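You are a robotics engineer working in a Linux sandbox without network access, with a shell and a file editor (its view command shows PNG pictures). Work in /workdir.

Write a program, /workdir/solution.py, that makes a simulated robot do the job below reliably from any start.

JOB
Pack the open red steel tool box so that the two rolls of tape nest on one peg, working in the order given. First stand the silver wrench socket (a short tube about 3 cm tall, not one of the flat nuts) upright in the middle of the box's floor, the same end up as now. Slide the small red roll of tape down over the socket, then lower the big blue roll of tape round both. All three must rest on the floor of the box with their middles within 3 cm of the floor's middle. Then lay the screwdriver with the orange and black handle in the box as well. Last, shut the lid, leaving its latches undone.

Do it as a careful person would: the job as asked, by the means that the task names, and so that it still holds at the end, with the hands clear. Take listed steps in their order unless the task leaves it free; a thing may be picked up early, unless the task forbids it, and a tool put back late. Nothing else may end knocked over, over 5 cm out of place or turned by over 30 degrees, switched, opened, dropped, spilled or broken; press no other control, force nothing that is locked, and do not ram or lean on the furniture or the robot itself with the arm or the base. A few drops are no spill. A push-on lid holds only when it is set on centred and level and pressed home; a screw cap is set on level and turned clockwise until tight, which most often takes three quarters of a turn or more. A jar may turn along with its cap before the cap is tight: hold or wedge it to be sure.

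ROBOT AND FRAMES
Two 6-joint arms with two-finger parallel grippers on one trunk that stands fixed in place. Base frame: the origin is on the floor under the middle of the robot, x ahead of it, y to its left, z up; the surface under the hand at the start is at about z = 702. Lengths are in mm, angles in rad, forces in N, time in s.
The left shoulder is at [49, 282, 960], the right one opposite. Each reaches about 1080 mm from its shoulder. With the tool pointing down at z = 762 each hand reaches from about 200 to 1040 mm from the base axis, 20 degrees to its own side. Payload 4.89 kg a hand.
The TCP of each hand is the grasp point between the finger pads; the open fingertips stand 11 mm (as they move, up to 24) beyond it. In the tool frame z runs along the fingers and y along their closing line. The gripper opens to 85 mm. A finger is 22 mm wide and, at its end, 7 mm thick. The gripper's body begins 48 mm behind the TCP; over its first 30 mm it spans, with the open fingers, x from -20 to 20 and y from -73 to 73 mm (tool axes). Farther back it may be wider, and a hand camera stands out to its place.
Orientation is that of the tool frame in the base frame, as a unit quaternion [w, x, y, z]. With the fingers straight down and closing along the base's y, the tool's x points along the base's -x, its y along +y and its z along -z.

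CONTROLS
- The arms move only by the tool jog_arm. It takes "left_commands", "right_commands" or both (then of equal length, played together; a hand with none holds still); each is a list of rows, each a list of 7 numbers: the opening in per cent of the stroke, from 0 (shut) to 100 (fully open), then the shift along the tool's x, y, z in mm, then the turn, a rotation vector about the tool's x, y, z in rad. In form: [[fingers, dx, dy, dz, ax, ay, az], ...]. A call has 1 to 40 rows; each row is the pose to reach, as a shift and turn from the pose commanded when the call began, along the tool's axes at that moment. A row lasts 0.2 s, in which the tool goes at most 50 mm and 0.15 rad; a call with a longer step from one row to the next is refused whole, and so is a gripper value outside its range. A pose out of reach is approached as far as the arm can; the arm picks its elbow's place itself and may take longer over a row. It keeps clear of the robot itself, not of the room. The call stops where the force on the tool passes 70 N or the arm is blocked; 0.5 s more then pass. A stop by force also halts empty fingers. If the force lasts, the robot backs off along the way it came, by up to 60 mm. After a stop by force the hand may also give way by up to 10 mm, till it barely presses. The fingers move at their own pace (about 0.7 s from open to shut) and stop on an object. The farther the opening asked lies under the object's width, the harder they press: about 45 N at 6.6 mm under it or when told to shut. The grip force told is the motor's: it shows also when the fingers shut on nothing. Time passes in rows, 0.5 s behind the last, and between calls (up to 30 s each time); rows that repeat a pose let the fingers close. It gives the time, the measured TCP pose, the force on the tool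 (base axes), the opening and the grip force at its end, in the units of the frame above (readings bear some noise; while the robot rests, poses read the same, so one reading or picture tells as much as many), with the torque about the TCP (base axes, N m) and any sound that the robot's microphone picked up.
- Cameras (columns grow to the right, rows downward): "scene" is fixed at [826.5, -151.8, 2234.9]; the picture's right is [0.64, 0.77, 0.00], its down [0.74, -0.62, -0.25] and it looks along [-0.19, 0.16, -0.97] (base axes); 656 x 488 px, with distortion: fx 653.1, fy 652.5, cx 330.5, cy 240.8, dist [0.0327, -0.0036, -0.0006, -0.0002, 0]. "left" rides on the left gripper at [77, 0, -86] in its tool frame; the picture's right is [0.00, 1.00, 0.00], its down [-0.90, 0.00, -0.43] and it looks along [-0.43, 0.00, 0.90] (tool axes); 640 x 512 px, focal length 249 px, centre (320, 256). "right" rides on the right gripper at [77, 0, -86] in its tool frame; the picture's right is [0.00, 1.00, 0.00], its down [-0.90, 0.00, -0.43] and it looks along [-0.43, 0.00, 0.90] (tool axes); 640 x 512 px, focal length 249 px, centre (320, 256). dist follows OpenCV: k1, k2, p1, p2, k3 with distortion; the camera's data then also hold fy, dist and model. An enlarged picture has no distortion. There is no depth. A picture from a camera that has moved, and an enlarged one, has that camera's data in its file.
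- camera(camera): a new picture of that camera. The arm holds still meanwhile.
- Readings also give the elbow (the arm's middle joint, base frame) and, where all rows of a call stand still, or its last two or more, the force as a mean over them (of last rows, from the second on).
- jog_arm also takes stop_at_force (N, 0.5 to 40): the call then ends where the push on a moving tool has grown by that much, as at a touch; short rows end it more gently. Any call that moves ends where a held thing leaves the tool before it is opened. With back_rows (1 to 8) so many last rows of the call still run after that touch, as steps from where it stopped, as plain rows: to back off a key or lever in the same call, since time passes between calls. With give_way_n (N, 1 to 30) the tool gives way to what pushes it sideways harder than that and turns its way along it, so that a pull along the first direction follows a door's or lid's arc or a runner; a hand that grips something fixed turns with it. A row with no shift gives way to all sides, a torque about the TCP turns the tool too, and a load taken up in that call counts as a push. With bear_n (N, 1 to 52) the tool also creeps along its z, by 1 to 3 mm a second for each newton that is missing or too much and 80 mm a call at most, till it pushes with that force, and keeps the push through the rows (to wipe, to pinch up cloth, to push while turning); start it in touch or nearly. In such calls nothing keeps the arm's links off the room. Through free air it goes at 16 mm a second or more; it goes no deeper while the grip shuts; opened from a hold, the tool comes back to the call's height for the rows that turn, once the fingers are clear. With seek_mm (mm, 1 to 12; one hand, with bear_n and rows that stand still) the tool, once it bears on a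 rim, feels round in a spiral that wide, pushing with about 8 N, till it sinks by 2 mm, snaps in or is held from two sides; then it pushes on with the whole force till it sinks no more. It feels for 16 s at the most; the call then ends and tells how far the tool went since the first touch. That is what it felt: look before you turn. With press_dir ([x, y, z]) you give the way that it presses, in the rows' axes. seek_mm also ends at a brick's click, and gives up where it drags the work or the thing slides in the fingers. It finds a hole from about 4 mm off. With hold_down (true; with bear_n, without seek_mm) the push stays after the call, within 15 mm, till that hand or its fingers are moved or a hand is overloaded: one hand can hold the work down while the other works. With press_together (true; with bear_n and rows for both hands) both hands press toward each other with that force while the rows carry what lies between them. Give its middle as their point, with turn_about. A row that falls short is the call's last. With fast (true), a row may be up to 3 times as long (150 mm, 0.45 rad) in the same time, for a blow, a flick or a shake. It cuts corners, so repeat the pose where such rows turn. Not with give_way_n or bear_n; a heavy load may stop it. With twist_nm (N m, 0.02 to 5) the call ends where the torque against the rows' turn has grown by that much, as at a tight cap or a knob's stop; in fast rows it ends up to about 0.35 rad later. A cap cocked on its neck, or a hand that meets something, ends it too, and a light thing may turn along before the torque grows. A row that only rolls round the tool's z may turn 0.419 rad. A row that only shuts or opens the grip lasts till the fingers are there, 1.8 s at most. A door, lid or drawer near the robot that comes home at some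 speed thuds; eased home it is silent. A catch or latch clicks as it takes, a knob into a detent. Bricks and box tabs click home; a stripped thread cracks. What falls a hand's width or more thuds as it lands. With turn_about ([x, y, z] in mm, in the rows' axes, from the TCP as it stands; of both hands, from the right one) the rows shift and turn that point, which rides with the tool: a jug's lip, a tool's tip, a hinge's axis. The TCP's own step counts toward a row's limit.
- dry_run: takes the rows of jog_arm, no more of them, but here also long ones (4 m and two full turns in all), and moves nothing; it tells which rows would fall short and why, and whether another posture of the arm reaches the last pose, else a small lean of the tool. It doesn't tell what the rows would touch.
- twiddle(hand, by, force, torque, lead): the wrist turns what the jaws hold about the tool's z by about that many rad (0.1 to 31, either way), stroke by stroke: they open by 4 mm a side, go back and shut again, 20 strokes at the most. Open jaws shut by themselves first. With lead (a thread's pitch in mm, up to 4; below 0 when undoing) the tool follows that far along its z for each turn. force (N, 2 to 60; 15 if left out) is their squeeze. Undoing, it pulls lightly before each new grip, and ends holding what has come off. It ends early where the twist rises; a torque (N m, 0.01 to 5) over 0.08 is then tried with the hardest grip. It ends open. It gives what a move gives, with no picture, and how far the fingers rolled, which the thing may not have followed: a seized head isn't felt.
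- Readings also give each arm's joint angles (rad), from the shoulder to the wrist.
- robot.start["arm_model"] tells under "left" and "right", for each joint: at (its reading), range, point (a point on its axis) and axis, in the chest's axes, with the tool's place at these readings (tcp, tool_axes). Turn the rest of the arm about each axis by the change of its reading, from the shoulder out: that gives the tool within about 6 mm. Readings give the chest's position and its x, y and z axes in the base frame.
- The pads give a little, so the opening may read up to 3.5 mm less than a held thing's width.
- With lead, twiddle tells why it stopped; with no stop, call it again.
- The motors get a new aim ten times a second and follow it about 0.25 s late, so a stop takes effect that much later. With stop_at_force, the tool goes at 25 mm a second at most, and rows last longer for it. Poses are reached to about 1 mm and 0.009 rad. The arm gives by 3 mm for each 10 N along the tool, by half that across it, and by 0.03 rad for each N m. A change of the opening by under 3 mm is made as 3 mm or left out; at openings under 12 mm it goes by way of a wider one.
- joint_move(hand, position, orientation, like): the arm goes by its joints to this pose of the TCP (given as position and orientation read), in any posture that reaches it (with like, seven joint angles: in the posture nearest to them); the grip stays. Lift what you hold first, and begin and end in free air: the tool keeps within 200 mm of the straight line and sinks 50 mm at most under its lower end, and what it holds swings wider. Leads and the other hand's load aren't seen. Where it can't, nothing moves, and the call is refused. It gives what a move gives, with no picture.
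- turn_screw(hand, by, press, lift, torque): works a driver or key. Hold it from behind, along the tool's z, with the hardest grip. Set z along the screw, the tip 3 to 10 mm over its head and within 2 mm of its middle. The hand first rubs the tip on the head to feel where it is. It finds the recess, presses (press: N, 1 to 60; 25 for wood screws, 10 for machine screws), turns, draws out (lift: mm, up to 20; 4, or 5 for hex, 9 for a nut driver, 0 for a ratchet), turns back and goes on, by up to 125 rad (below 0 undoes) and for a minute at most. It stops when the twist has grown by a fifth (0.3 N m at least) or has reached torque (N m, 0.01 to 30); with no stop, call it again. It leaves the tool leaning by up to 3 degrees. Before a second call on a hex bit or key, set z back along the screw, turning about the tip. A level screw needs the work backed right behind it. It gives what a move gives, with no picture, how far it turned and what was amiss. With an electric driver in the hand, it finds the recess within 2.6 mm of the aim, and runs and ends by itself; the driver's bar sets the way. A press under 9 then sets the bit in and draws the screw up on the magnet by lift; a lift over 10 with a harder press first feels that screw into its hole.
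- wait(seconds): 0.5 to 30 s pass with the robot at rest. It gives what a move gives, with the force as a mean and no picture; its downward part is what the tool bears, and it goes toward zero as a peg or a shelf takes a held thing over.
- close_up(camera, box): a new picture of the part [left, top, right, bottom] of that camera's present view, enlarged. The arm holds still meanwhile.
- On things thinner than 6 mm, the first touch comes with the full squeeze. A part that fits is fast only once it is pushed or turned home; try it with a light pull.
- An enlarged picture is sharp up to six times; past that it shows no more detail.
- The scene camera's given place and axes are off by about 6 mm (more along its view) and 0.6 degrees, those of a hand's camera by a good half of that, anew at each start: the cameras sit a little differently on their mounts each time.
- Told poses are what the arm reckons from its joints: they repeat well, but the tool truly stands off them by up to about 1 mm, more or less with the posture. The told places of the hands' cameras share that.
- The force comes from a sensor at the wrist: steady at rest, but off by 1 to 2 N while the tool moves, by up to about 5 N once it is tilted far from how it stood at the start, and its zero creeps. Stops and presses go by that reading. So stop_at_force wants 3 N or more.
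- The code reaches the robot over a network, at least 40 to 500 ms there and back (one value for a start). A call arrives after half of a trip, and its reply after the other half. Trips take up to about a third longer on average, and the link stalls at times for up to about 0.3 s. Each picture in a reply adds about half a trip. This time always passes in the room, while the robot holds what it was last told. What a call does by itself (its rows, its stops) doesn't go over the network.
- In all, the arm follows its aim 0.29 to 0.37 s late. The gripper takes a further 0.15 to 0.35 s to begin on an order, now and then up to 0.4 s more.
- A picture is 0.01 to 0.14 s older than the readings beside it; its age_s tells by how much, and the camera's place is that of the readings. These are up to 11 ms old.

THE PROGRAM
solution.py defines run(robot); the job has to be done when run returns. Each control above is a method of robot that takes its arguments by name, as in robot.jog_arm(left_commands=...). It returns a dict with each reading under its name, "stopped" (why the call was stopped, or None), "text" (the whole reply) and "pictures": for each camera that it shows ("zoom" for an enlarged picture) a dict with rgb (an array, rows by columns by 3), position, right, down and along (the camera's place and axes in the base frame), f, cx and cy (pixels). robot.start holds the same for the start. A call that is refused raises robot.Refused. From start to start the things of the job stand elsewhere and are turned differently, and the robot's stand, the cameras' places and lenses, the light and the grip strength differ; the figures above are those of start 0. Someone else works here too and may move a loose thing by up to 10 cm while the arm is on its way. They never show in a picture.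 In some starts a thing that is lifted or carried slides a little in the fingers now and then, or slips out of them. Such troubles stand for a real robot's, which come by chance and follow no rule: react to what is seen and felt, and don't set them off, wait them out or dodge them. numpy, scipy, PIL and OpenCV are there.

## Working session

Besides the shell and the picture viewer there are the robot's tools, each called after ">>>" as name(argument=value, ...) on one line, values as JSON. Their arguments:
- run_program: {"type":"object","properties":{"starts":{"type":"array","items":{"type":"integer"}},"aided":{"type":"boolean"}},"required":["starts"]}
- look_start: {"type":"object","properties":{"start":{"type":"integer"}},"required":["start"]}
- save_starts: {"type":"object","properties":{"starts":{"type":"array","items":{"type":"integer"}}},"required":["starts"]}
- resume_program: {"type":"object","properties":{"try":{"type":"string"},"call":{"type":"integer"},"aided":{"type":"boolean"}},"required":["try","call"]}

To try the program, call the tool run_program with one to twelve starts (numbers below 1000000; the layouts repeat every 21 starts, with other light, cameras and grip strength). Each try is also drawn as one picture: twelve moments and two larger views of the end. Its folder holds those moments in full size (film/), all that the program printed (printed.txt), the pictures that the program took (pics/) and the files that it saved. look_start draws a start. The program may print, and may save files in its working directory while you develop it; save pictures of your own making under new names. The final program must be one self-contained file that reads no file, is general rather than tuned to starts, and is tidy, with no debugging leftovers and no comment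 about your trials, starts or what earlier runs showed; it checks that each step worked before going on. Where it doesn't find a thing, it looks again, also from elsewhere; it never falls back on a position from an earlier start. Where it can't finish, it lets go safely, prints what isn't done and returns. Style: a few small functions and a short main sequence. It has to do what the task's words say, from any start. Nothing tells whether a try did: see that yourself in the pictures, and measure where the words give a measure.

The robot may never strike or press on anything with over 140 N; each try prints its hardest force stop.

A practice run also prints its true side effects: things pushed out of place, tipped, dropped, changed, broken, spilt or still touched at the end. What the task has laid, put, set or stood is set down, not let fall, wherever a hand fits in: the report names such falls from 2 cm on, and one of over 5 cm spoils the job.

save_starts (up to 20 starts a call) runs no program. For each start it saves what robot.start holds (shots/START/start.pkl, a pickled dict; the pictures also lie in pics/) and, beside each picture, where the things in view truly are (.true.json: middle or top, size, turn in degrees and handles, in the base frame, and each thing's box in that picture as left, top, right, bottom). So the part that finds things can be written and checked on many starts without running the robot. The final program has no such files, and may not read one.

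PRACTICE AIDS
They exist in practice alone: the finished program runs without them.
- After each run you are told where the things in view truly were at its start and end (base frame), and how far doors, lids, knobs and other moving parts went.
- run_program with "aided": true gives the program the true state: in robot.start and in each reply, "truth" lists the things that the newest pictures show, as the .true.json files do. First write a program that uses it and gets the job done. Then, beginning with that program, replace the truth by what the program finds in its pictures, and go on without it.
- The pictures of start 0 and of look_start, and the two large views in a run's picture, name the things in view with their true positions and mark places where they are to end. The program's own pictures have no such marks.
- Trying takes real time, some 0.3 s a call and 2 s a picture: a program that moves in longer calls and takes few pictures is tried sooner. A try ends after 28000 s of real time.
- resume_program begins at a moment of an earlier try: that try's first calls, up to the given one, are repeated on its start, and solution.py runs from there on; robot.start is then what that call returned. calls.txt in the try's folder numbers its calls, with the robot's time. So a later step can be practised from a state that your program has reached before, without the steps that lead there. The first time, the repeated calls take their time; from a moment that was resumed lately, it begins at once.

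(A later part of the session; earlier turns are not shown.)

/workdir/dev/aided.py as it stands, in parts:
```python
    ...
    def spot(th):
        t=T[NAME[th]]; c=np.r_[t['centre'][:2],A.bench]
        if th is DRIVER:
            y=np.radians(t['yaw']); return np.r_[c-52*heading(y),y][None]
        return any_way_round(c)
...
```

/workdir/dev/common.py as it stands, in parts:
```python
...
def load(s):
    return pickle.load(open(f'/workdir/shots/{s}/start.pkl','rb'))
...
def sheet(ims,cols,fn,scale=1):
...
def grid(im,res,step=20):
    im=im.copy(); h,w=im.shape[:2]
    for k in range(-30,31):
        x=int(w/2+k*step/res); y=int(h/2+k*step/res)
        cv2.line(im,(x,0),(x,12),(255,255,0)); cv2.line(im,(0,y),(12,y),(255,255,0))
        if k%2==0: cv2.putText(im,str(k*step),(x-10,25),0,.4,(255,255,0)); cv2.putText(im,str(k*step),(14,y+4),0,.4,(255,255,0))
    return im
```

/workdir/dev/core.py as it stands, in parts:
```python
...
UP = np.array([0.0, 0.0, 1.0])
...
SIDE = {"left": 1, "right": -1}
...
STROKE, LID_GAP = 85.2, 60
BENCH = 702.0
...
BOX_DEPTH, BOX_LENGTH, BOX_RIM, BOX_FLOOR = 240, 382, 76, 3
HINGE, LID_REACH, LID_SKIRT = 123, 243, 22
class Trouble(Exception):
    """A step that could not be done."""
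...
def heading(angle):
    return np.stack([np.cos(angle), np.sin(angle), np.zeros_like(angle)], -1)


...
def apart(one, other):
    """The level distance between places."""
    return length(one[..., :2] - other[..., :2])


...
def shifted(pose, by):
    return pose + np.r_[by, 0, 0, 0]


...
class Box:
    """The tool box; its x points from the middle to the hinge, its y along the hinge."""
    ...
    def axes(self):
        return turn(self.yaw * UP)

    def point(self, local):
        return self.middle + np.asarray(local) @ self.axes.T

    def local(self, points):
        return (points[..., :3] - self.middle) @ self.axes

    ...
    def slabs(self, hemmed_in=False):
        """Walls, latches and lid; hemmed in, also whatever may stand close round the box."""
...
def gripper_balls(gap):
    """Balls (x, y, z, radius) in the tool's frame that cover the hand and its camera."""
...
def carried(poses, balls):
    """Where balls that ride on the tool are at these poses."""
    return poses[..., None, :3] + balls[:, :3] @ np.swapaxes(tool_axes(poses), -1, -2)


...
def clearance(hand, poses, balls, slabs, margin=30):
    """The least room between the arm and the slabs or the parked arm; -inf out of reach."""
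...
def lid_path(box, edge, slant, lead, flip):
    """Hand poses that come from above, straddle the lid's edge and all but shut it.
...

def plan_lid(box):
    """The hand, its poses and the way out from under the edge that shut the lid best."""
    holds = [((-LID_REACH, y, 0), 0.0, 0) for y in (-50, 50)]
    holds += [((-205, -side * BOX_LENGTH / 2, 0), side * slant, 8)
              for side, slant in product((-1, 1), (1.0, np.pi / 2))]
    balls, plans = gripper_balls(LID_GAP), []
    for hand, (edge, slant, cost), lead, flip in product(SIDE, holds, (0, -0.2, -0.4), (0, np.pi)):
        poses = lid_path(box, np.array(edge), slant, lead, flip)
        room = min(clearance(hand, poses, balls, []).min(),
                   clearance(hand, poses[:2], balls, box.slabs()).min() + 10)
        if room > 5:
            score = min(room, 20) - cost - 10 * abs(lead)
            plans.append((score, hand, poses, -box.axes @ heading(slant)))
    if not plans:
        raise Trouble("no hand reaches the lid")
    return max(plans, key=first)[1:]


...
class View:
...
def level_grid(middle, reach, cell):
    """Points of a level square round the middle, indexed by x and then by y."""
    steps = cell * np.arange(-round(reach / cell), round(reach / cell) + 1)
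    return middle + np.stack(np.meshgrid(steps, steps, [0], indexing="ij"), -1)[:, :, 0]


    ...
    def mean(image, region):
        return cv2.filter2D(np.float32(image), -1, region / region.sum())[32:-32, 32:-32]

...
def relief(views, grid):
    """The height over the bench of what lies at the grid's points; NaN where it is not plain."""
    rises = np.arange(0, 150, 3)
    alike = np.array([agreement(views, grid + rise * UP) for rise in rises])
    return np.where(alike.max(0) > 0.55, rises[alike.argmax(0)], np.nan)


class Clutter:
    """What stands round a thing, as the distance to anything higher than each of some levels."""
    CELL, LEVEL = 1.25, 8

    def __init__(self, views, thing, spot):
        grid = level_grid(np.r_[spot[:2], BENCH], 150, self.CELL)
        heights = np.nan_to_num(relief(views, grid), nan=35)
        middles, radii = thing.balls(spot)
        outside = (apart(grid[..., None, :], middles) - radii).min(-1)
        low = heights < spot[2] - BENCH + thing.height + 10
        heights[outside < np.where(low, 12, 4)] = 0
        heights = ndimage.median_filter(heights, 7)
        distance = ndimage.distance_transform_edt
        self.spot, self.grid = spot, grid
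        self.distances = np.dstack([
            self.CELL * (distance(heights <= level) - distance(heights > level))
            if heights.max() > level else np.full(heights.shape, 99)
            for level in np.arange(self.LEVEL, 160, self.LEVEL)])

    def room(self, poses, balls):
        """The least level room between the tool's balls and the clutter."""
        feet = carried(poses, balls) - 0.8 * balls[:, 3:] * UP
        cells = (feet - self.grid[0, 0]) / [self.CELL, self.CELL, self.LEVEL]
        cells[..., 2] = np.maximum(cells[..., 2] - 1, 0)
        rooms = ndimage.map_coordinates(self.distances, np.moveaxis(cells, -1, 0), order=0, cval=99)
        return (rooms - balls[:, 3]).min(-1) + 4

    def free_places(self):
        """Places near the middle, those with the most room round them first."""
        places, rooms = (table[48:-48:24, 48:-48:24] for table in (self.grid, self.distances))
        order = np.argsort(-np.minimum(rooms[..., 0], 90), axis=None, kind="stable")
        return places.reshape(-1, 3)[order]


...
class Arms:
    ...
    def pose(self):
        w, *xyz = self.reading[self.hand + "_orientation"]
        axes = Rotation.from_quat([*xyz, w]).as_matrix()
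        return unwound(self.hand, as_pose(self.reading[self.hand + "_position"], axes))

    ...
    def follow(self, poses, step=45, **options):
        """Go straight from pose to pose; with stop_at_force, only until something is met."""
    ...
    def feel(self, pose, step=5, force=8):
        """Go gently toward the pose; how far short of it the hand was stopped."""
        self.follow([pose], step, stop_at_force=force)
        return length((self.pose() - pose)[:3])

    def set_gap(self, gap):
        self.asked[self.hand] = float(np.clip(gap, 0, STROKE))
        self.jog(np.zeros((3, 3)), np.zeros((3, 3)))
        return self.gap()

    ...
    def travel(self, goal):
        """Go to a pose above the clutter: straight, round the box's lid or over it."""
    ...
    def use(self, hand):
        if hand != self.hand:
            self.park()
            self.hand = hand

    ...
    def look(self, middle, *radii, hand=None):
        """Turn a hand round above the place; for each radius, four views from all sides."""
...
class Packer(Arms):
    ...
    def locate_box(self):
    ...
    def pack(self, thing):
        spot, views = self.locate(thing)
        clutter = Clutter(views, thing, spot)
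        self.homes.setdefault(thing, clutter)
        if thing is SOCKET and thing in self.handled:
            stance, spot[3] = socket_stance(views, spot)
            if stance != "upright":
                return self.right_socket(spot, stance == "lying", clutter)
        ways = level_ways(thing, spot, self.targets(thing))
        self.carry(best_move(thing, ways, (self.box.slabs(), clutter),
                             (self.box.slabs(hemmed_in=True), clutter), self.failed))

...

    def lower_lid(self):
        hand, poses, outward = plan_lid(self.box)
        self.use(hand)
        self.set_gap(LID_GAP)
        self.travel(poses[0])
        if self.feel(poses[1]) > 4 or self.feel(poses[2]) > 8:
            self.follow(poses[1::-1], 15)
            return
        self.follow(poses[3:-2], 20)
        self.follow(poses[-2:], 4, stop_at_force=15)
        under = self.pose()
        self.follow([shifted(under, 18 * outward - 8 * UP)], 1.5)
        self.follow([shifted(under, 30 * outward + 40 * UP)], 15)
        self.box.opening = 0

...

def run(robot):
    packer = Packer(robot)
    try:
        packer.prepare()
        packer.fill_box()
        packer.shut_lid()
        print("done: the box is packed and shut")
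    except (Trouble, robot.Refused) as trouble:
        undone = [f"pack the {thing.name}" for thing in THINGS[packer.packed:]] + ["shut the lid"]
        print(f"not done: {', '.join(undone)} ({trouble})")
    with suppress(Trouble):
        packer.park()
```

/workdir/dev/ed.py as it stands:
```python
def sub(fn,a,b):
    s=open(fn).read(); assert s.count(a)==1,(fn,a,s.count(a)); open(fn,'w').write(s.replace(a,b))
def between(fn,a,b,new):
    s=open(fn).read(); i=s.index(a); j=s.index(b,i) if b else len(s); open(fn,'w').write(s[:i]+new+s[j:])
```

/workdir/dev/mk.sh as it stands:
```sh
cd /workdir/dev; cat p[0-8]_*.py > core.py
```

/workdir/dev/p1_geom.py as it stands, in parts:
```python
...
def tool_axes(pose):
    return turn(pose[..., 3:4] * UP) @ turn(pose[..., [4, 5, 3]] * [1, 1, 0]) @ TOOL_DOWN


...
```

View /workdir/dev/a.png

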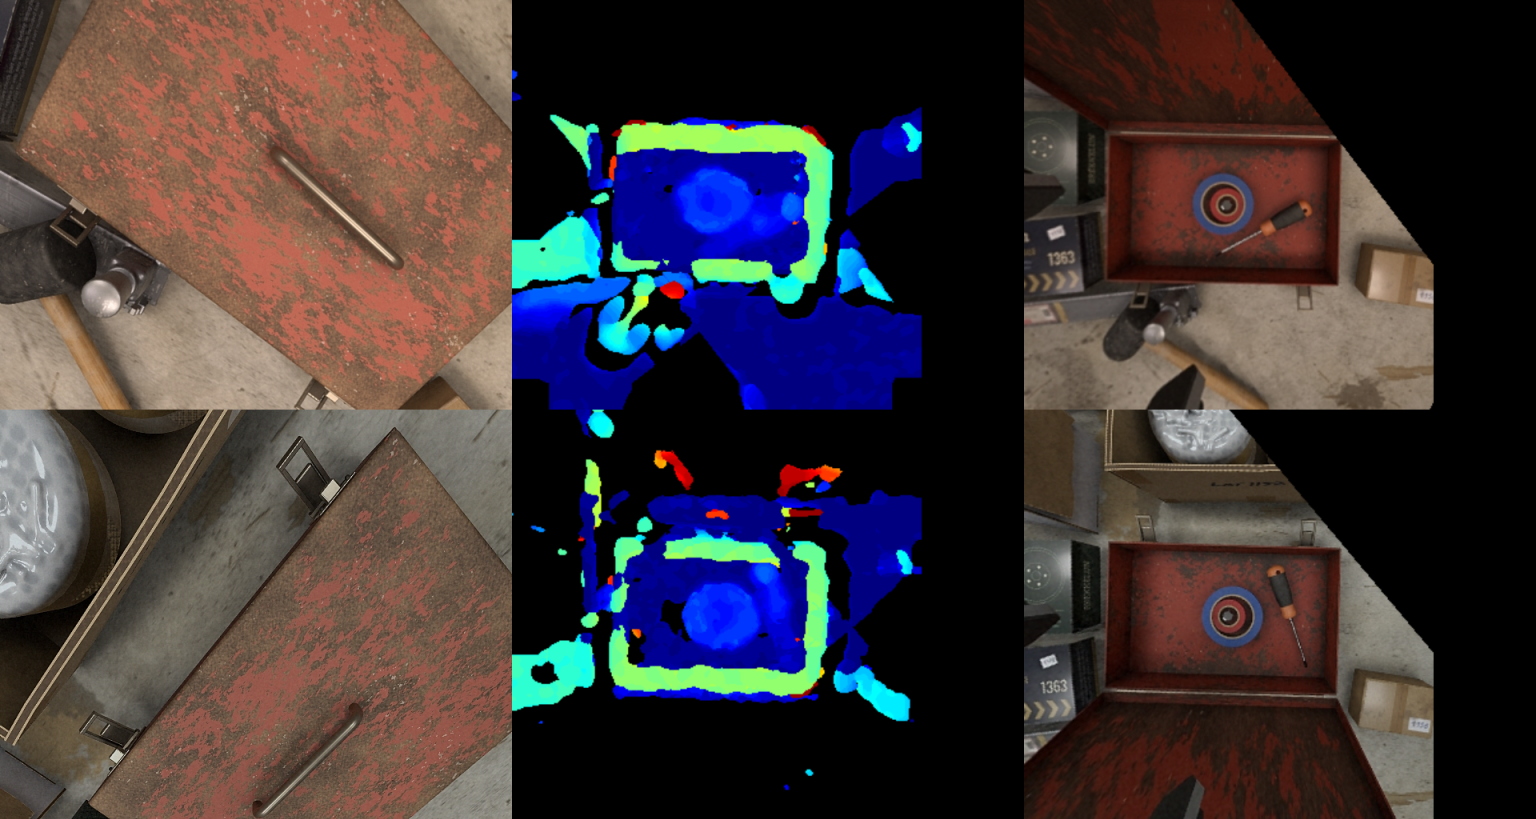

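```bash
cd /workdir/dev; python - <<'E'
from ed import *
between('p5_find.py','class Clutter','    def free_places','''class Clutter:
    """What stands round a spot, as the distance to anything higher than each of some levels."""
    LEVEL = 8

    def __init__(self, views, spot, thing=None, reach=150):
        self.spot, self.cell = spot, reach / 120
        self.grid = level_grid(np.r_[spot[:2], BENCH], reach, self.cell)
        heights = np.nan_to_num(relief(views, self.grid), nan=35)
        if thing:
            middles, radii = thing.balls(spot)
            outside = (apart(self.grid[..., None, :], middles) - radii).min(-1)
            low = heights < spot[2] - BENCH + thing.height + 10
            heights[outside < np.where(low, 12, 4)] = 0
        heights = ndimage.median_filter(heights, 7)
        distance = ndimage.distance_transform_edt
        self.distances = np.dstack([
            self.cell * (distance(heights <= level) - distance(heights > level))
            if heights.max() > level else np.full(heights.shape, 99)
            for level in np.arange(self.LEVEL, 160, self.LEVEL)])

    def room(self, poses, balls):
        """The least level room between the tool's balls and the clutter."""
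        feet = carried(poses, balls) - 0.8 * balls[:, 3:] * UP
        cells = (feet - self.grid[0, 0]) / [self.cell, self.cell, self.LEVEL]
        cells[..., 2] = np.maximum(cells[..., 2] - 1, 0)
        rooms = ndimage.map_coordinates(self.distances, np.moveaxis(cells, -1, 0), order=0, cval=99)
        return (rooms - balls[:, 3]).min(-1) + 4

''')
s=open('p7_job.py').read().replace('Clutter(views, thing, spot)','Clutter(views, spot, thing)'); open('p7_job.py','w').write(s)
between('p2_plan.py','def plan_lid',None,'''def plan_lid(box, clutter):
    """The hand, its poses and the way out from under the edge that shut the lid best."""
    holds = [((-LID_REACH, y, 0), 0.0, 0) for y in (0, -50, 50)]
    holds += [((-205, -side * BOX_LENGTH / 2, 0), side * slant, 8)
              for side, slant in product((-1, 1), (1.0, np.pi / 2))]
    balls, plans = gripper_balls(LID_GAP), []
    for hand, (edge, slant, cost), lead, flip in product(SIDE, holds, (0, -0.2, -0.4), (0, np.pi)):
        poses = lid_path(box, np.array(edge), slant, lead, flip)
        way_out = -18 * box.axes @ heading(slant) - 8 * UP
        room = min(clearance(hand, poses, balls, []).min(),
                   clearance(hand, poses[:2], balls, box.slabs()).min() + 10)
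        beside = clutter.room(shifted(poses[-1], way_out), balls[balls[:, 2] < -20])
        if room > 5:
            score = min(room, 20) + min(beside, 40) - cost - 10 * abs(lead)
            plans.append((score, hand, poses, way_out))
    if not plans:
        raise Trouble("no hand reaches the lid")
    return max(plans, key=first)[1:]


''')
between('p7_job.py','    def lower_lid','def run(robot)','''    def lower_lid(self, views):
        hand, poses, way_out = plan_lid(self.box, Clutter(views, self.box.middle, reach=330))
        self.use(hand)
        self.set_gap(LID_GAP)
        self.travel(poses[0])
        if self.feel(poses[1]) > 4 or self.feel(poses[2]) > 8:
            self.follow(poses[1::-1], 15)
            raise Trouble("the fingers did not get round the lid's edge")
        self.follow(poses[3:-2], 20)
        self.follow(poses[-2:], 4, stop_at_force=15)
        under = self.pose()
        self.follow([shifted(under, way_out)], 1.5)
        self.follow([shifted(under, 1.7 * way_out + 54 * UP)], 15)
        self.box.opening = 0

    def lid_is_shut(self):
        """Whether the lid's top, near its front edge, lies as low as on a shut box."""
        front = self.box.point([-80, 0, 0])
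        heights = relief(self.look(front, 200)[0], level_grid(front, 25, 1.25))
        return np.mean(abs(heights - BOX_RIM - LID_SKIRT) < 5) > 0.5

    def shut_lid(self):
        for _ in range(3):
            try:
                self.lower_lid(self.look(self.box.middle, 600)[0])
            except Trouble as trouble:
                print("trying again:", trouble)
            if self.lid_is_shut():
                return
            self.locate_box()
            if self.box.opening < 1:
                break
        raise Trouble("the lid is not shut")


''')
E
sh mk.sh; cat > t_lid.py <<'E'
import pickle,numpy as np,re,time,core
from core import *
for r in ('43','44','45','47','49','51','52'):
    L=pickle.load(open(f'../runs/013_start{r}/log.pkl','rb'))
    l=[l for l in open(f'../runs/013_start{r}/out.txt') if 'refit' in l][-1]
    m=re.search(r'Box\(\[(.*?)\] (\S+) (\S+)\)',l); b=Box(np.array(m[1].split(),float),np.radians(float(m[2])),np.radians(float(m[3])))
    W=[e for e in L if e['tag']=='look'][-2]['result'][0]
    t=time.time(); C=Clutter(W,b.middle,reach=330); h,P,out=plan_lid(b,C); balls=gripper_balls(60); balls=balls[balls[:,2]<-20]
    o=[]
    for edge,slant in [((-243,y,0),0.) for y in (-50,0,50)]+[((-205,-s*191,0),s*sl) for s in (-1,1) for sl in (1.,1.57)]:
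        p=lid_path(b,np.array(edge),slant,0,0); o.append(round(C.room(shifted(p[-1],-18*b.axes@heading(slant)-8*UP),balls)))
    print(r,h,b.local(P[-1]).round(),o,round(time.time()-t,1))
E
python t_lid.py; cat > ../solution.py <<'E'
import sys
sys.path.insert(0,'/workdir/dev')
import harness
def run(robot): harness.run(robot)
E
```

```text
43 left [-69. 176. 119.] [62, 41, -6, 62, 62, 62, 62] 2.7
44 left [-100.    0.  118.] [62, 39, -8, 62, 62, 62, 62] 2.2
45 left [-69. 176. 119.] [62, 39, -6, 62, 62, 62, 62] 2.1
47 right [ -69. -176.  119.] [62, 41, -5, 62, 62, 62, 62] 2.2
49 left [-69. 176. 119.] [62, 48, 0, 62, 62, 62, 62] 2.2
51 left [-69. 176. 119.] [62, 41, -5, 62, 62, 62, 62] 2.2
52 left [ -69. -176.  119.] [18, -16, 34, 62, 62, 51, 62] 2.2
```

```bash
cd /workdir/dev; python - <<'E'
from ed import *
sub('p7_job.py','''            self.follow(poses[1::-1], 15)
''','')
sub('p7_job.py','''                print("trying again:", trouble)
            if self.lid_is_shut():''','''                print("trying again:", trouble)
                self.follow([shifted(self.pose(), -65 * tool_axes(self.pose())[:, 2])], 15)
            if self.lid_is_shut():''')
E
sh mk.sh; cat > rep.sh <<'E'
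for d in /workdir/runs/$1_start*; do echo "== ${d##*start} $(tail -1 $d/out.txt)"; grep -E "!!|STOP|done|WARN|Error|SOUND" $d/out.txt | grep -v "held thing left" | cut -c1-140 | head -${2:-10}; done
E
```

```text
(no output)
```

>>> run_program(starts=[42,46,48,50,53,54,55,56,57,58], aided=true)

```text
start 42: the program ran to its end; ended at 544 s after 233 calls; force stops 0; side effects: none; picture: runs/016_start42/film.png
truly, at the start (base frame, mm): socket middle [317.0, -118.0, 716.0], turned 179.0 degrees; red tool box top [739.0, 239.0, 705.0], turned -91.0 degrees; insulating tape middle [435.0, -363.0, 711.0], turned 119.0 degrees; masking tape middle [496.0, -245.0, 714.0], turned -91.0 degrees; cross screwdriver middle [409.0, 68.0, 717.0], turned 162.0 degrees; tool box lid middle [905.0, 236.0, 896.0], turned to 100.0 degrees (shut 0.0, open 100.0); crimper anvil middle [574.0, 326.0, 819.0], slid to -0.0 (shut 0.0, open 11.0); spark plugs carton middle [615.0, -75.0, 729.0], turned -99.0 degrees; left tool box latch middle [599.0, 382.0, 754.0], turned to 55.3 degrees (shut 0.0, open 60.0); right tool box latch middle [592.0, 103.0, 752.0], turned to 60.0 degrees (shut 0.0, open 60.0); rubber mallet middle [444.0, 297.0, 732.0], turned -127.0 degrees
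truly, at the end (base frame, mm): masking tape middle [745.0, 248.0, 717.0], turned -46.0 degrees; cross screwdriver middle [691.0, 177.0, 720.0], turned 120.0 degrees; tool box lid middle [738.0, 239.0, 799.0], turned to -0.0 degrees (shut 0.0, open 100.0); fuel bottle cap middle [650.0, -650.0, 886.0], turned -90.0 degrees
truly, parts that move: tool box lid turns from 0 (shut) to 100 (open) degrees: 100 at the start, -0 to 100 on the way, -0 at the end; crimper anvil slides from 0 (shut) to 11 (open) mm: -0 at the start, -0 to -0 on the way, -0 at the end; left tool box latch turns from 0 (shut) to 60 (open) degrees: 55.3 at the start, 55.3 to 55.5 on the way, 55.5 at the end; right tool box latch turns from 0 (shut) to 60 (open) degrees: 60 at the start, 60 to 60 on the way, 60 at the end; crimper jaws turns from 0 (shut) to 6 (open) degrees: -0 at the start, -0 to -0 on the way, -0 at the end; white hub carton right flap turns from -90 (shut) to 176 (open) degrees: 175 at the start, 175 to 175 on the way, 175 at the end; green brake pad box lid turns from 0 (shut) to 150 (open) degrees: -0 at the start, -0 to -0 on the way, -0 at the end; blue brake pad box lid turns from 0 (shut) to 150 (open) degrees: -0 at the start, -0 to -0 on the way, -0 at the end

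start 46: the program ran to its end; ended at 487 s after 232 calls; force stops 0; side effects: none; picture: runs/016_start46/film.png
truly, at the start (base frame, mm): socket middle [414.0, 5.0, 716.0], turned 78.0 degrees; red tool box top [739.0, 189.0, 705.0], turned -91.0 degrees; insulating tape middle [505.0, -207.0, 711.0], turned -94.0 degrees; masking tape middle [335.0, -339.0, 714.0], turned 10.0 degrees; cross screwdriver middle [258.0, -24.0, 717.0], turned 93.0 degrees; tool box lid middle [905.0, 186.0, 896.0], turned to 100.0 degrees (shut 0.0, open 100.0); crimper anvil middle [574.0, 276.0, 819.0], slid to -0.0 (shut 0.0, open 11.0); left tool box latch middle [599.0, 332.0, 754.0], turned to 55.3 degrees (shut 0.0, open 60.0); rubber mallet middle [444.0, 247.0, 732.0], turned -127.0 degrees; crimper jaws middle [538.0, 272.0, 728.0], turned to -0.0 degrees (shut 0.0, open 6.0); corner bead crimper middle [554.0, 416.0, 746.0], turned -84.0 degrees; right tool box latch middle [592.0, 53.0, 752.0], turned to 60.0 degrees (shut 0.0, open 60.0); blue brake pad box lid middle [633.0, 537.0, 756.0], turned to -0.0 degrees (shut 0.0, open 150.0); red tool box middle [739.0, 189.0, 740.0], turned -91.0 degrees
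truly, at the end (base frame, mm): cross screwdriver middle [692.0, 125.0, 720.0], turned 119.0 degrees; tool box lid middle [738.0, 189.0, 799.0], turned to -0.0 degrees (shut 0.0, open 100.0); fuel bottle cap middle [650.0, -700.0, 886.0], turned -90.0 degrees
truly, parts that move: tool box lid turns from 0 (shut) to 100 (open) degrees: 100 at the start, -0 to 100 on the way, -0 at the end; crimper anvil slides from 0 (shut) to 11 (open) mm: -0 at the start, -0 to -0 on the way, -0 at the end; left tool box latch turns from 0 (shut) to 60 (open) degrees: 55.3 at the start, 55.3 to 55.5 on the way, 55.5 at the end; crimper jaws turns from 0 (shut) to 6 (open) degrees: -0 at the start, -0 to -0 on the way, -0 at the end; right tool box latch turns from 0 (shut) to 60 (open) degrees: 60 at the start, 60 to 60 on the way, 60 at the end; blue brake pad box lid turns from 0 (shut) to 150 (open) degrees: -0 at the start, -0 to -0 on the way, -0 at the end; green brake pad box lid turns from 0 (shut) to 150 (open) degrees: -0 at the start, -0 to -0 on the way, -0 at the end; white hub carton right flap turns from -90 (shut) to 176 (open) degrees: 175 at the start, 175 to 175 on the way, 175 at the end

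start 48: the program ran to its end; ended at 591 s after 274 calls; force stops 0; side effects: none; picture: runs/016_start48/film.png
truly, at the start (base frame, mm): socket middle [281.0, -269.0, 716.0], turned -5.0 degrees; red tool box top [739.0, 139.0, 705.0], turned -91.0 degrees; insulating tape middle [352.0, -305.0, 711.0], turned -22.0 degrees; masking tape middle [490.0, -407.0, 714.0], turned -109.0 degrees; cross screwdriver middle [403.0, -40.0, 717.0], turned -158.0 degrees; tool box lid middle [905.0, 136.0, 896.0], turned to 100.0 degrees (shut 0.0, open 100.0); crimper anvil middle [574.0, 226.0, 819.0], slid to -0.0 (shut 0.0, open 11.0); left tool box latch middle [599.0, 282.0, 754.0], turned to 55.3 degrees (shut 0.0, open 60.0); rubber mallet middle [444.0, 197.0, 732.0], turned -127.0 degrees; crimper jaws middle [538.0, 222.0, 728.0], turned to -0.0 degrees (shut 0.0, open 6.0); right tool box latch middle [592.0, 3.0, 752.0], turned to 60.0 degrees (shut 0.0, open 60.0); spark plugs carton middle [615.0, -175.0, 729.0], turned -99.0 degrees; corner bead crimper middle [554.0, 366.0, 746.0], turned -84.0 degrees
truly, at the end (base frame, mm): cross screwdriver middle [695.0, 204.0, 720.0], turned -121.0 degrees; tool box lid middle [738.0, 139.0, 799.0], turned to -0.0 degrees (shut 0.0, open 100.0)
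truly, parts that move: tool box lid turns from 0 (shut) to 100 (open) degrees: 100 at the start, -0 to 100 on the way, -0 at the end; crimper anvil slides from 0 (shut) to 11 (open) mm: -0 at the start, -0 to -0 on the way, -0 at the end; left tool box latch turns from 0 (shut) to 60 (open) degrees: 55.3 at the start, 55.3 to 55.4 on the way, 55.3 at the end; crimper jaws turns from 0 (shut) to 6 (open) degrees: -0 at the start, -0 to -0 on the way, -0 at the end; right tool box latch turns from 0 (shut) to 60 (open) degrees: 60 at the start, 60 to 60 on the way, 60 at the end; white hub carton right flap turns from -90 (shut) to 176 (open) degrees: 175 at the start, 175 to 175 on the way, 175 at the end; blue brake pad box lid turns from 0 (shut) to 150 (open) degrees: -0 at the start, -0 to -0 on the way, -0 at the end; green brake pad box lid turns from 0 (shut) to 150 (open) degrees: -0 at the start, -0 to -0 on the way, -0 at the end

start 50: the program ran to its end; ended at 2306 s after 1320 calls; force stops 0; side effects: none; picture: runs/016_start50/film.png
truly, at the start (base frame, mm): socket middle [262.0, -255.0, 716.0], turned 19.0 degrees; red tool box top [739.0, 189.0, 705.0], turned -91.0 degrees; insulating tape middle [346.0, -95.0, 711.0], turned 165.0 degrees; masking tape middle [451.0, -433.0, 714.0], turned -107.0 degrees; cross screwdriver middle [334.0, 25.0, 717.0], turned 6.0 degrees; tool box lid middle [905.0, 186.0, 896.0], turned to 100.0 degrees (shut 0.0, open 100.0); crimper anvil middle [574.0, 276.0, 819.0], slid to -0.0 (shut 0.0, open 11.0); right tool box latch middle [592.0, 53.0, 752.0], turned to 60.0 degrees (shut 0.0, open 60.0); crimper jaws middle [538.0, 272.0, 728.0], turned to -0.0 degrees (shut 0.0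, open 6.0); rubber mallet middle [444.0, 247.0, 732.0], turned -127.0 degrees; left tool box latch middle [599.0, 332.0, 754.0], turned to 55.3 degrees (shut 0.0, open 60.0); corner bead crimper middle [554.0, 416.0, 746.0], turned -84.0 degrees; red tool box middle [739.0, 189.0, 740.0], turned -91.0 degrees; spark plugs carton middle [615.0, -125.0, 729.0], turned -99.0 degrees
truly, at the end (base frame, mm): socket middle [262.0, -255.0, 716.0], turned 19.0 degrees; red tool box top [739.0, 189.0, 705.0], turned -91.0 degrees; insulating tape middle [346.0, -95.0, 711.0], turned 165.0 degrees; masking tape middle [451.0, -433.0, 714.0], turned -107.0 degrees; cross screwdriver middle [334.0, 25.0, 717.0], turned 6.0 degrees; tool box lid middle [905.0, 186.0, 896.0], turned to 100.0 degrees (shut 0.0, open 100.0); fuel bottle cap middle [650.0, -700.0, 886.0], turned -90.0 degrees
truly, parts that move: tool box lid turns from 0 (shut) to 100 (open) degrees: 100 at the start, 100 to 100 on the way, 100 at the end; crimper anvil slides from 0 (shut) to 11 (open) mm: -0 at the start, -0 to -0 on the way, -0 at the end; right tool box latch turns from 0 (shut) to 60 (open) degrees: 60 at the start, 60 to 60 on the way, 60 at the end; crimper jaws turns from 0 (shut) to 6 (open) degrees: -0 at the start, -0 to -0 on the way, -0 at the end; left tool box latch turns from 0 (shut) to 60 (open) degrees: 55.3 at the start, 55.3 to 55.3 on the way, 55.3 at the end; white hub carton right flap turns from -90 (shut) to 176 (open) degrees: 175 at the start, 175 to 175 on the way, 175 at the end; green brake pad box lid turns from 0 (shut) to 150 (open) degrees: -0 at the start, -0 to -0 on the way, -0 at the end; blue brake pad box lid turns from 0 (shut) to 150 (open) degrees: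 -0 at the start, -0 to -0 on the way, -0 at the end

start 53: the program ran to its end; ended at 495 s after 232 calls; force stops 0; side effects: none; picture: runs/016_start53/film.png
truly, at the start (base frame, mm): socket middle [458.0, -186.0, 716.0], turned 39.0 degrees; red tool box top [739.0, 189.0, 705.0], turned -91.0 degrees; insulating tape middle [312.0, -145.0, 711.0], turned 52.0 degrees; masking tape middle [305.0, -281.0, 714.0], turned 170.0 degrees; cross screwdriver middle [252.0, 16.0, 717.0], turned 90.0 degrees; tool box lid middle [905.0, 186.0, 896.0], turned to 100.0 degrees (shut 0.0, open 100.0); crimper anvil middle [574.0, 276.0, 819.0], slid to -0.0 (shut 0.0, open 11.0); left tool box latch middle [599.0, 332.0, 754.0], turned to 55.3 degrees (shut 0.0, open 60.0); corner bead crimper middle [554.0, 416.0, 746.0], turned -84.0 degrees; crimper jaws middle [538.0, 272.0, 728.0], turned to -0.0 degrees (shut 0.0, open 6.0); rubber mallet middle [444.0, 247.0, 732.0], turned -127.0 degrees; red tool box middle [739.0, 189.0, 740.0], turned -91.0 degrees; blue brake pad box lid middle [633.0, 537.0, 756.0], turned to -0.0 degrees (shut 0.0, open 150.0); right tool box latch middle [592.0, 53.0, 752.0], turned to 60.0 degrees (shut 0.0, open 60.0); blue brake pad box middle [656.0, 539.0, 732.0], turned -84.0 degrees; green brake pad box lid middle [796.0, 542.0, 763.0], turned to -0.0 degrees (shut 0.0, open 150.0)
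truly, at the end (base frame, mm): cross screwdriver middle [692.0, 127.0, 720.0], turned 119.0 degrees; tool box lid middle [738.0, 189.0, 799.0], turned to -0.0 degrees (shut 0.0, open 100.0); fuel bottle cap middle [650.0, -700.0, 886.0], turned -90.0 degrees
truly, parts that move: tool box lid turns from 0 (shut) to 100 (open) degrees: 100 at the start, -0 to 100 on the way, -0 at the end; crimper anvil slides from 0 (shut) to 11 (open) mm: -0 at the start, -0 to -0 on the way, -0 at the end; left tool box latch turns from 0 (shut) to 60 (open) degrees: 55.3 at the start, 55.3 to 55.5 on the way, 55.5 at the end; crimper jaws turns from 0 (shut) to 6 (open) degrees: -0 at the start, -0 to -0 on the way, -0 at the end; blue brake pad box lid turns from 0 (shut) to 150 (open) degrees: -0 at the start, -0 to -0 on the way, -0 at the end; right tool box latch turns from 0 (shut) to 60 (open) degrees: 60 at the start, 60 to 60 on the way, 60 at the end; green brake pad box lid turns from 0 (shut) to 150 (open) degrees: -0 at the start, -0 to -0 on the way, -0 at the end; white hub carton right flap turns from -90 (shut) to 176 (open) degrees: 175 at the start, 175 to 175 on the way, 175 at the end

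start 54: the program ran to its end; ended at 586 s after 271 calls; force stops 0; side effects: none; picture: runs/016_start54/film.png
truly, at the start (base frame, mm): socket middle [277.0, -207.0, 716.0], turned 101.0 degrees; red tool box top [739.0, 189.0, 705.0], turned -91.0 degrees; insulating tape middle [297.0, -115.0, 711.0], turned 87.0 degrees; masking tape middle [409.0, -296.0, 714.0], turned 67.0 degrees; cross screwdriver middle [418.0, 2.0, 717.0], turned -17.0 degrees; tool box lid middle [905.0, 186.0, 896.0], turned to 100.0 degrees (shut 0.0, open 100.0); crimper anvil middle [574.0, 276.0, 819.0], slid to -0.0 (shut 0.0, open 11.0); spark plugs carton middle [615.0, -125.0, 729.0], turned -99.0 degrees; right tool box latch middle [592.0, 53.0, 752.0], turned to 60.0 degrees (shut 0.0, open 60.0); left tool box latch middle [599.0, 332.0, 754.0], turned to 55.3 degrees (shut 0.0, open 60.0)
truly, at the end (base frame, mm): cross screwdriver middle [730.0, 104.0, 720.0], turned 150.0 degrees; tool box lid middle [738.0, 189.0, 799.0], turned to -0.0 degrees (shut 0.0, open 100.0); fuel bottle cap middle [650.0, -700.0, 886.0], turned -90.0 degrees
truly, parts that move: tool box lid turns from 0 (shut) to 100 (open) degrees: 100 at the start, -0 to 100 on the way, -0 at the end; crimper anvil slides from 0 (shut) to 11 (open) mm: -0 at the start, -0 to -0 on the way, -0 at the end; right tool box latch turns from 0 (shut) to 60 (open) degrees: 60 at the start, 60 to 60 on the way, 60 at the end; left tool box latch turns from 0 (shut) to 60 (open) degrees: 55.3 at the start, 55.3 to 55.5 on the way, 55.5 at the end; crimper jaws turns from 0 (shut) to 6 (open) degrees: -0 at the start, -0 to -0 on the way, -0 at the end; white hub carton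 right flap turns from -90 (shut) to 176 (open) degrees: 175 at the start, 175 to 175 on the way, 175 at the end; green brake pad box lid turns from 0 (shut) to 150 (open) degrees: -0 at the start, -0 to -0 on the way, -0 at the end; blue brake pad box lid turns from 0 (shut) to 150 (open) degrees: -0 at the start, -0 to -0 on the way, -0 at the end

start 55: the program ran to its end; ended at 601 s after 275 calls; force stops 0; side effects: none; picture: runs/016_start55/film.png
truly, at the start (base frame, mm): socket middle [276.0, -134.0, 716.0], turned -175.0 degrees; red tool box top [739.0, 140.0, 705.0], turned -91.0 degrees; insulating tape middle [376.0, -458.0, 711.0], turned -91.0 degrees; masking tape middle [523.0, -352.0, 714.0], turned -66.0 degrees; cross screwdriver middle [398.0, -69.0, 717.0], turned -41.0 degrees; tool box lid middle [905.0, 136.0, 896.0], turned to 100.0 degrees (shut 0.0, open 100.0); crimper anvil middle [574.0, 226.0, 819.0], slid to -0.0 (shut 0.0, open 11.0); right tool box latch middle [592.0, 3.0, 752.0], turned to 60.0 degrees (shut 0.0, open 60.0); left tool box latch middle [599.0, 283.0, 754.0], turned to 55.3 degrees (shut 0.0, open 60.0); crimper jaws middle [538.0, 222.0, 728.0], turned to -0.0 degrees (shut 0.0, open 6.0); rubber mallet middle [444.0, 197.0, 732.0], turned -127.0 degrees; corner bead crimper middle [554.0, 366.0, 746.0], turned -84.0 degrees; red tool box middle [739.0, 140.0, 740.0], turned -91.0 degrees
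truly, at the end (base frame, mm): socket middle [739.0, 141.0, 719.0], turned -47.0 degrees; tool box lid middle [738.0, 139.0, 799.0], turned to -0.0 degrees (shut 0.0, open 100.0); fuel bottle cap middle [650.0, -750.0, 886.0], turned -90.0 degrees
truly, parts that move: tool box lid turns from 0 (shut) to 100 (open) degrees: 100 at the start, -0 to 100 on the way, -0 at the end; crimper anvil slides from 0 (shut) to 11 (open) mm: -0 at the start, -0 to -0 on the way, -0 at the end; right tool box latch turns from 0 (shut) to 60 (open) degrees: 60 at the start, 60 to 60 on the way, 60 at the end; left tool box latch turns from 0 (shut) to 60 (open) degrees: 55.3 at the start, 55.2 to 55.4 on the way, 55.2 at the end; crimper jaws turns from 0 (shut) to 6 (open) degrees: -0 at the start, -0 to -0 on the way, -0 at the end; white hub carton right flap turns from -90 (shut) to 176 (open) degrees: 175 at the start, 175 to 175 on the way, 175 at the end; green brake pad box lid turns from 0 (shut) to 150 (open) degrees: -0 at the start, -0 to -0 on the way, -0 at the end; white hub carton left flap turns from -90 (shut) to 176 (open) degrees: 175.5 at the start, 175.5 to 175.5 on the way, 175.5 at the end

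start 56: the program ran to its end; ended at 318 s after 166 calls; force stops 0; side effects: none; picture: runs/016_start56/film.png
truly, at the start (base frame, mm): socket middle [222.0, -198.0, 716.0], turned 6.0 degrees; red tool box top [689.0, 190.0, 705.0], turned -91.0 degrees; insulating tape middle [307.0, -49.0, 711.0], turned -11.0 degrees; masking tape middle [612.0, -310.0, 714.0], turned -177.0 degrees; cross screwdriver middle [384.0, 26.0, 717.0], turned 5.0 degrees; tool box lid middle [855.0, 186.0, 896.0], turned to 100.0 degrees (shut 0.0, open 100.0); crimper anvil middle [524.0, 276.0, 819.0], slid to -0.0 (shut 0.0, open 11.0); left tool box latch middle [549.0, 333.0, 754.0], turned to 55.3 degrees (shut 0.0, open 60.0); crimper jaws middle [488.0, 272.0, 728.0], turned to -0.0 degrees (shut 0.0, open 6.0); rubber mallet middle [394.0, 247.0, 732.0], turned -127.0 degrees; corner bead crimper middle [504.0, 416.0, 746.0], turned -84.0 degrees; red tool box middle [689.0, 190.0, 740.0], turned -91.0 degrees; spark plugs carton middle [565.0, -125.0, 729.0], turned -99.0 degrees; right tool box latch middle [542.0, 53.0, 752.0], turned to 60.0 degrees (shut 0.0, open 60.0); blue brake pad box lid middle [583.0, 537.0, 756.0], turned to -0.0 degrees (shut 0.0, open 150.0)
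truly, at the end (base frame, mm): socket middle [222.0, -198.0, 716.0], turned 6.0 degrees; red tool box top [689.0, 190.0, 705.0], turned -91.0 degrees; insulating tape middle [307.0, -49.0, 711.0], turned -11.0 degrees; masking tape middle [612.0, -310.0, 714.0], turned -177.0 degrees; cross screwdriver middle [384.0, 26.0, 717.0], turned 5.0 degrees; tool box lid middle [855.0, 186.0, 896.0], turned to 100.0 degrees (shut 0.0, open 100.0); fuel bottle cap middle [600.0, -700.0, 886.0], turned -90.0 degrees
truly, parts that move: tool box lid turns from 0 (shut) to 100 (open) degrees: 100 at the start, 100 to 100 on the way, 100 at the end; crimper anvil slides from 0 (shut) to 11 (open) mm: -0 at the start, -0 to -0 on the way, -0 at the end; left tool box latch turns from 0 (shut) to 60 (open) degrees: 55.3 at the start, 55.3 to 55.3 on the way, 55.3 at the end; crimper jaws turns from 0 (shut) to 6 (open) degrees: -0 at the start, -0 to -0 on the way, -0 at the end; right tool box latch turns from 0 (shut) to 60 (open) degrees: 60 at the start, 60 to 60 on the way, 60 at the end; blue brake pad box lid turns from 0 (shut) to 150 (open) degrees: -0 at the start, -0 to -0 on the way, -0 at the end; white hub carton right flap turns from -90 (shut) to 176 (open) degrees: 175 at the start, 175 to 175 on the way, 175 at the end

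start 57: the program ran to its end; ended at 483 s after 232 calls; force stops 0; side effects: none; picture: runs/016_start57/film.png
truly, at the start (base frame, mm): socket middle [348.0, 10.0, 716.0], turned -42.0 degrees; red tool box top [739.0, 240.0, 705.0], turned -91.0 degrees; insulating tape middle [513.0, -32.0, 711.0], turned -88.0 degrees; masking tape middle [391.0, -257.0, 714.0], turned 56.0 degrees; cross screwdriver middle [390.0, 80.0, 717.0], turned 0.0 degrees; tool box lid middle [905.0, 236.0, 896.0], turned to 100.0 degrees (shut 0.0, open 100.0); crimper anvil middle [574.0, 326.0, 819.0], slid to -0.0 (shut 0.0, open 11.0); spark plugs carton middle [615.0, -75.0, 729.0], turned -99.0 degrees; right tool box latch middle [592.0, 103.0, 752.0], turned to 60.0 degrees (shut 0.0, open 60.0); rubber mallet middle [444.0, 297.0, 732.0], turned -127.0 degrees
truly, at the end (base frame, mm): cross screwdriver middle [732.0, 154.0, 720.0], turned 149.0 degrees; tool box lid middle [738.0, 239.0, 799.0], turned to -0.0 degrees (shut 0.0, open 100.0); fuel bottle cap middle [650.0, -650.0, 886.0], turned -90.0 degrees
truly, parts that move: tool box lid turns from 0 (shut) to 100 (open) degrees: 100 at the start, -0 to 100 on the way, -0 at the end; crimper anvil slides from 0 (shut) to 11 (open) mm: -0 at the start, -0 to -0 on the way, -0 at the end; right tool box latch turns from 0 (shut) to 60 (open) degrees: 60 at the start, 60 to 60 on the way, 60 at the end; left tool box latch turns from 0 (shut) to 60 (open) degrees: 55.3 at the start, 55.3 to 55.4 on the way, 55.4 at the end; crimper jaws turns from 0 (shut) to 6 (open) degrees: -0 at the start, -0 to -0 on the way, -0 at the end; white hub carton right flap turns from -90 (shut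) to 176 (open) degrees: 175 at the start, 175 to 175 on the way, 175 at the end; green brake pad box lid turns from 0 (shut) to 150 (open) degrees: -0 at the start, -0 to -0 on the way, -0 at the end; blue brake pad box lid turns from 0 (shut) to 150 (open) degrees: -0 at the start, -0 to -0 on the way, -0 at the end

start 58: the program ran to its end; ended at 640 s after 270 calls; force stops 0; side effects: none; picture: runs/016_start58/film.png
truly, at the start (base frame, mm): socket middle [678.0, -53.0, 716.0], turned 27.0 degrees; red tool box top [671.0, 303.0, 705.0], turned -46.0 degrees; insulating tape middle [750.0, -436.0, 711.0], turned 88.0 degrees; masking tape middle [706.0, -183.0, 714.0], turned -136.0 degrees; cross screwdriver middle [564.0, -61.0, 717.0], turned -133.0 degrees; tool box lid middle [791.0, 417.0, 896.0], turned to 100.0 degrees (shut 0.0, open 100.0); crimper anvil middle [494.0, 247.0, 819.0], slid to -0.0 (shut 0.0, open 11.0); left tool box latch middle [471.0, 305.0, 754.0], turned to 55.3 degrees (shut 0.0, open 60.0); rubber mallet middle [423.0, 135.0, 732.0], turned -82.0 degrees; crimper jaws middle [471.0, 219.0, 728.0], turned to -0.0 degrees (shut 0.0, open 6.0); corner bead crimper middle [380.0, 333.0, 746.0], turned -39.0 degrees; right tool box latch middle [664.0, 102.0, 752.0], turned to 60.0 degrees (shut 0.0, open 60.0); red tool box middle [671.0, 303.0, 740.0], turned -46.0 degrees
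truly, at the end (base frame, mm): socket middle [671.0, 304.0, 719.0], turned 61.0 degrees; insulating tape middle [673.0, 304.0, 714.0], turned -77.0 degrees; masking tape middle [674.0, 311.0, 717.0], turned -76.0 degrees; cross screwdriver middle [685.0, 227.0, 720.0], turned 162.0 degrees; tool box lid middle [671.0, 302.0, 799.0], turned to -0.0 degrees (shut 0.0, open 100.0); white hub carton left flap middle [592.0, 822.0, 827.0], turned to 175.5 degrees (shut -90.0, open 176.0); green brake pad box lid middle [462.0, 593.0, 763.0], turned to -0.0 degrees (shut 0.0, open 150.0)
truly, parts that move: tool box lid turns from 0 (shut) to 100 (open) degrees: 100 at the start, -0 to 100 on the way, -0 at the end; crimper anvil slides from 0 (shut) to 11 (open) mm: -0 at the start, -0 to -0 on the way, -0 at the end; left tool box latch turns from 0 (shut) to 60 (open) degrees: 55.3 at the start, 55.3 to 55.5 on the way, 55.5 at the end; crimper jaws turns from 0 (shut) to 6 (open) degrees: -0 at the start, -0 to -0 on the way, -0 at the end; right tool box latch turns from 0 (shut) to 60 (open) degrees: 60 at the start, 60 to 60 on the way, 60 at the end; white hub carton left flap turns from -90 (shut) to 176 (open) degrees: 175.5 at the start, 175.5 to 175.5 on the way, 175.5 at the end; green brake pad box lid turns from 0 (shut) to 150 (open) degrees: -0 at the start, -0 to -0 on the way, -0 at the end; white hub carton right flap turns from -90 (shut) to 176 (open) degrees: 175 at the start, 175 to 175 on the way, 175 at the end
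```

```bash
sh /workdir/dev/rep.sh 016
```

```text
== 42 cpu 43 calls 233
   SOUND heard: thud 518.6
done: the box is packed and shut
== 46 cpu 43 calls 232
   SOUND heard: thud 465.0
done: the box is packed and shut
== 48 cpu 48 calls 274
   !! take: Mishap('the socket has been moved') pose [286.2 -268.6 791.5 -0.01 -0.00 0.40] gap 46.5 t=147.9
   SOUND heard: thud 571.4
done: the box is packed and shut
== 50 cpu 137 calls 1320
   !! locate: Trouble('the socket is not to be seen') pose [399.9 -830.1 1086.8 -3.49 -0.00 0.00] gap 85.2 t=450.3
   !! locate: Trouble('the socket is not to be seen') pose [399.4 -829.8 1087.0 -3.49 -0.00 -0.01] gap 85.2 t=841.5
   !! locate: Trouble('the socket is not to be seen') pose [399.9 -830.1 1087.3 -3.49 -0.00 -0.00] gap 85.2 t=1190.6
   !! locate: Trouble('the socket is not to be seen') pose [400.4 -830.3 1087.4 -3.48 -0.00 0.00] gap 85.2 t=1536.3
   !! locate: Trouble('the socket is not to be seen') pose [400.0 -830.0 1087.3 -3.49 -0.00 -0.00] gap 85.2 t=1911.2
   !! locate: Trouble('the socket is not to be seen') pose [400.2 -830.0 1086.9 -3.49 0.00 0.00] gap 85.2 t=2299.4
not done: pack the socket, pack the red tape, pack the blue tape, pack the screwdriver, shut the lid (the socket is not to be seen)
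== 53 cpu 44 calls 232
   SOUND heard: thud 472.2
done: the box is packed and shut
== 54 cpu 49 calls 271
   !! take: Mishap('the blue tape has been moved') pose [365.9 -320.2 794.4 -1.05 -0.00 0.00] gap 39.9 t=299.9
   SOUND heard: thud 563.2
done: the box is packed and shut
== 55 cpu 48 calls 275
   !! take: Mishap('the socket has been moved') pose [276.9 -132.1 791.2 0.26 0.00 -0.00] gap 46.0 t=132.9
   SOUND heard: thud 581.0
done: the box is packed and shut
== 56 cpu 15 calls 166
   !! travel: Trouble('the left hand finds no free way') pose [400.1 -110.1 1087.4 1.57 -0.00 -0.00] gap 85.2 t=114.2
   !! travel: Trouble('the left hand finds no free way') pose [400.4 -110.0 1087.2 1.57 0.00 -0.00] gap 85.2 t=154.0
   !! travel: Trouble('the left hand finds no free way') pose [399.6 -109.6 1086.9 1.57 0.00 0.00] gap 85.2 t=193.7
   !! travel: Trouble('the left hand finds no free way') pose [400.0 -109.6 1086.7 1.57 -0.00 0.00] gap 85.2 t=233.5
   !! travel: Trouble('the left hand finds no free way') pose [399.9 -110.5 1086.9 1.57 0.00 -0.00] gap 85.2 t=273.3
   !! travel: Trouble('the left hand finds no free way') pose [400.1 -109.8 1086.6 1.56 0.00 0.00] gap 85.2 t=313.1
not done: pack the socket, pack the red tape, pack the blue tape, pack the screwdriver, shut the lid (the left hand finds no free way)
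== 57 cpu 43 calls 232
   SOUND heard: thud 460.8
done: the box is packed and shut
== 58 cpu 48 calls 270
done: the box is packed and shut
```

```bash
cd /workdir/dev; sed -n 5,22p ../runs/016_start50/out.txt | cut -c1-120;  sed -n 5,9p ../runs/016_start56/out.txt | cut -c1-120; cat > t_50.py <<'E'
import pickle,numpy as np,cv2,logs
from core import *
from common import sheet
ims=[]
L=pickle.load(open(f'../runs/016_start50/log.pkl','rb'))
F=[e for e in L if e['tag']=='find'][:3]
for e in F[:2]:
    V=e['args'][0]; ims+=[v.rgb for v in V]
sheet(ims,4,'a.png',0.6)
E
python t_50.py
```

```text
    66 #31 find_box (81.54 Box([731.5 191.0 702.0] -1.8 99.4))
    82 #40 look left [731.5 191.0] (600,)
    82 #40 refit_box 114.74 Box([740.4 189.8 702.0] -1.2 100.5)[739.0, 189.0, 705.0]
    97 #49 look left [400.0 -110.0] (250,)
    97 #49 find 4v socket (0.56 [417.5 28.0 702.0 0.00]) TRUE [262.0, -255.0, 716.0] tilt 0 yaw 19.0
   112 #58 look left [417.5 28.0] (190,)
   112 #58 find 4v socket (0.51 [423.5 32.5 702.0 0.00]) TRUE [262.0, -255.0, 716.0] tilt 0 yaw 19.0
   112 #58 socket_stance (lying 0.00) TRUE [262.0, -255.0, 716.0] tilt 0 yaw 19.0
   112 #58 believable False
   126 #67 look left [423.5 32.5] (190,)
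   126 #67 find 4v socket (0.41 [321.5 -91.5 702.0 0.00]) TRUE [262.0, -255.0, 716.0] tilt 0 yaw 19.0
   141 #76 look left [720.0 70.0] (250,)
   141 #76 find 4v socket (0.47 [658.5 -112.0 702.0 0.00]) TRUE [262.0, -255.0, 716.0] tilt 0 yaw 19.0
   156 #85 look left [658.5 -112.0] (190,)
   156 #85 find 4v socket (0.52 [613.5 -58.0 702.0 0.00]) TRUE [262.0, -255.0, 716.0] tilt 0 yaw 19.0
   170 #94 look left [613.5 -58.0] (190,)
   170 #94 find 4v socket (0.46 [701.5 5.0 705.0 0.00]) TRUE [262.0, -255.0, 716.0] tilt 0 yaw 19.0
   184 #103 look left [701.5 5.0] (190,)
    75 #31 find_box (87.19 Box([673.8 193.3 702.0] -1.2 100.7))
    94 #40 look left [673.8 193.3] (600,)
    94 #40 refit_box 109.91 Box([689.4 190.6 702.0] -1.2 100.5)[689.0, 190.0, 705.0]
   111 #49 look left [400.0 -110.0] (250,)
   111 #49 find 4v socket (0.98 [221.5 -198.5 705.0 0.00]) TRUE [222.0, -198.0, 716.0] tilt 0 yaw 6.0
```

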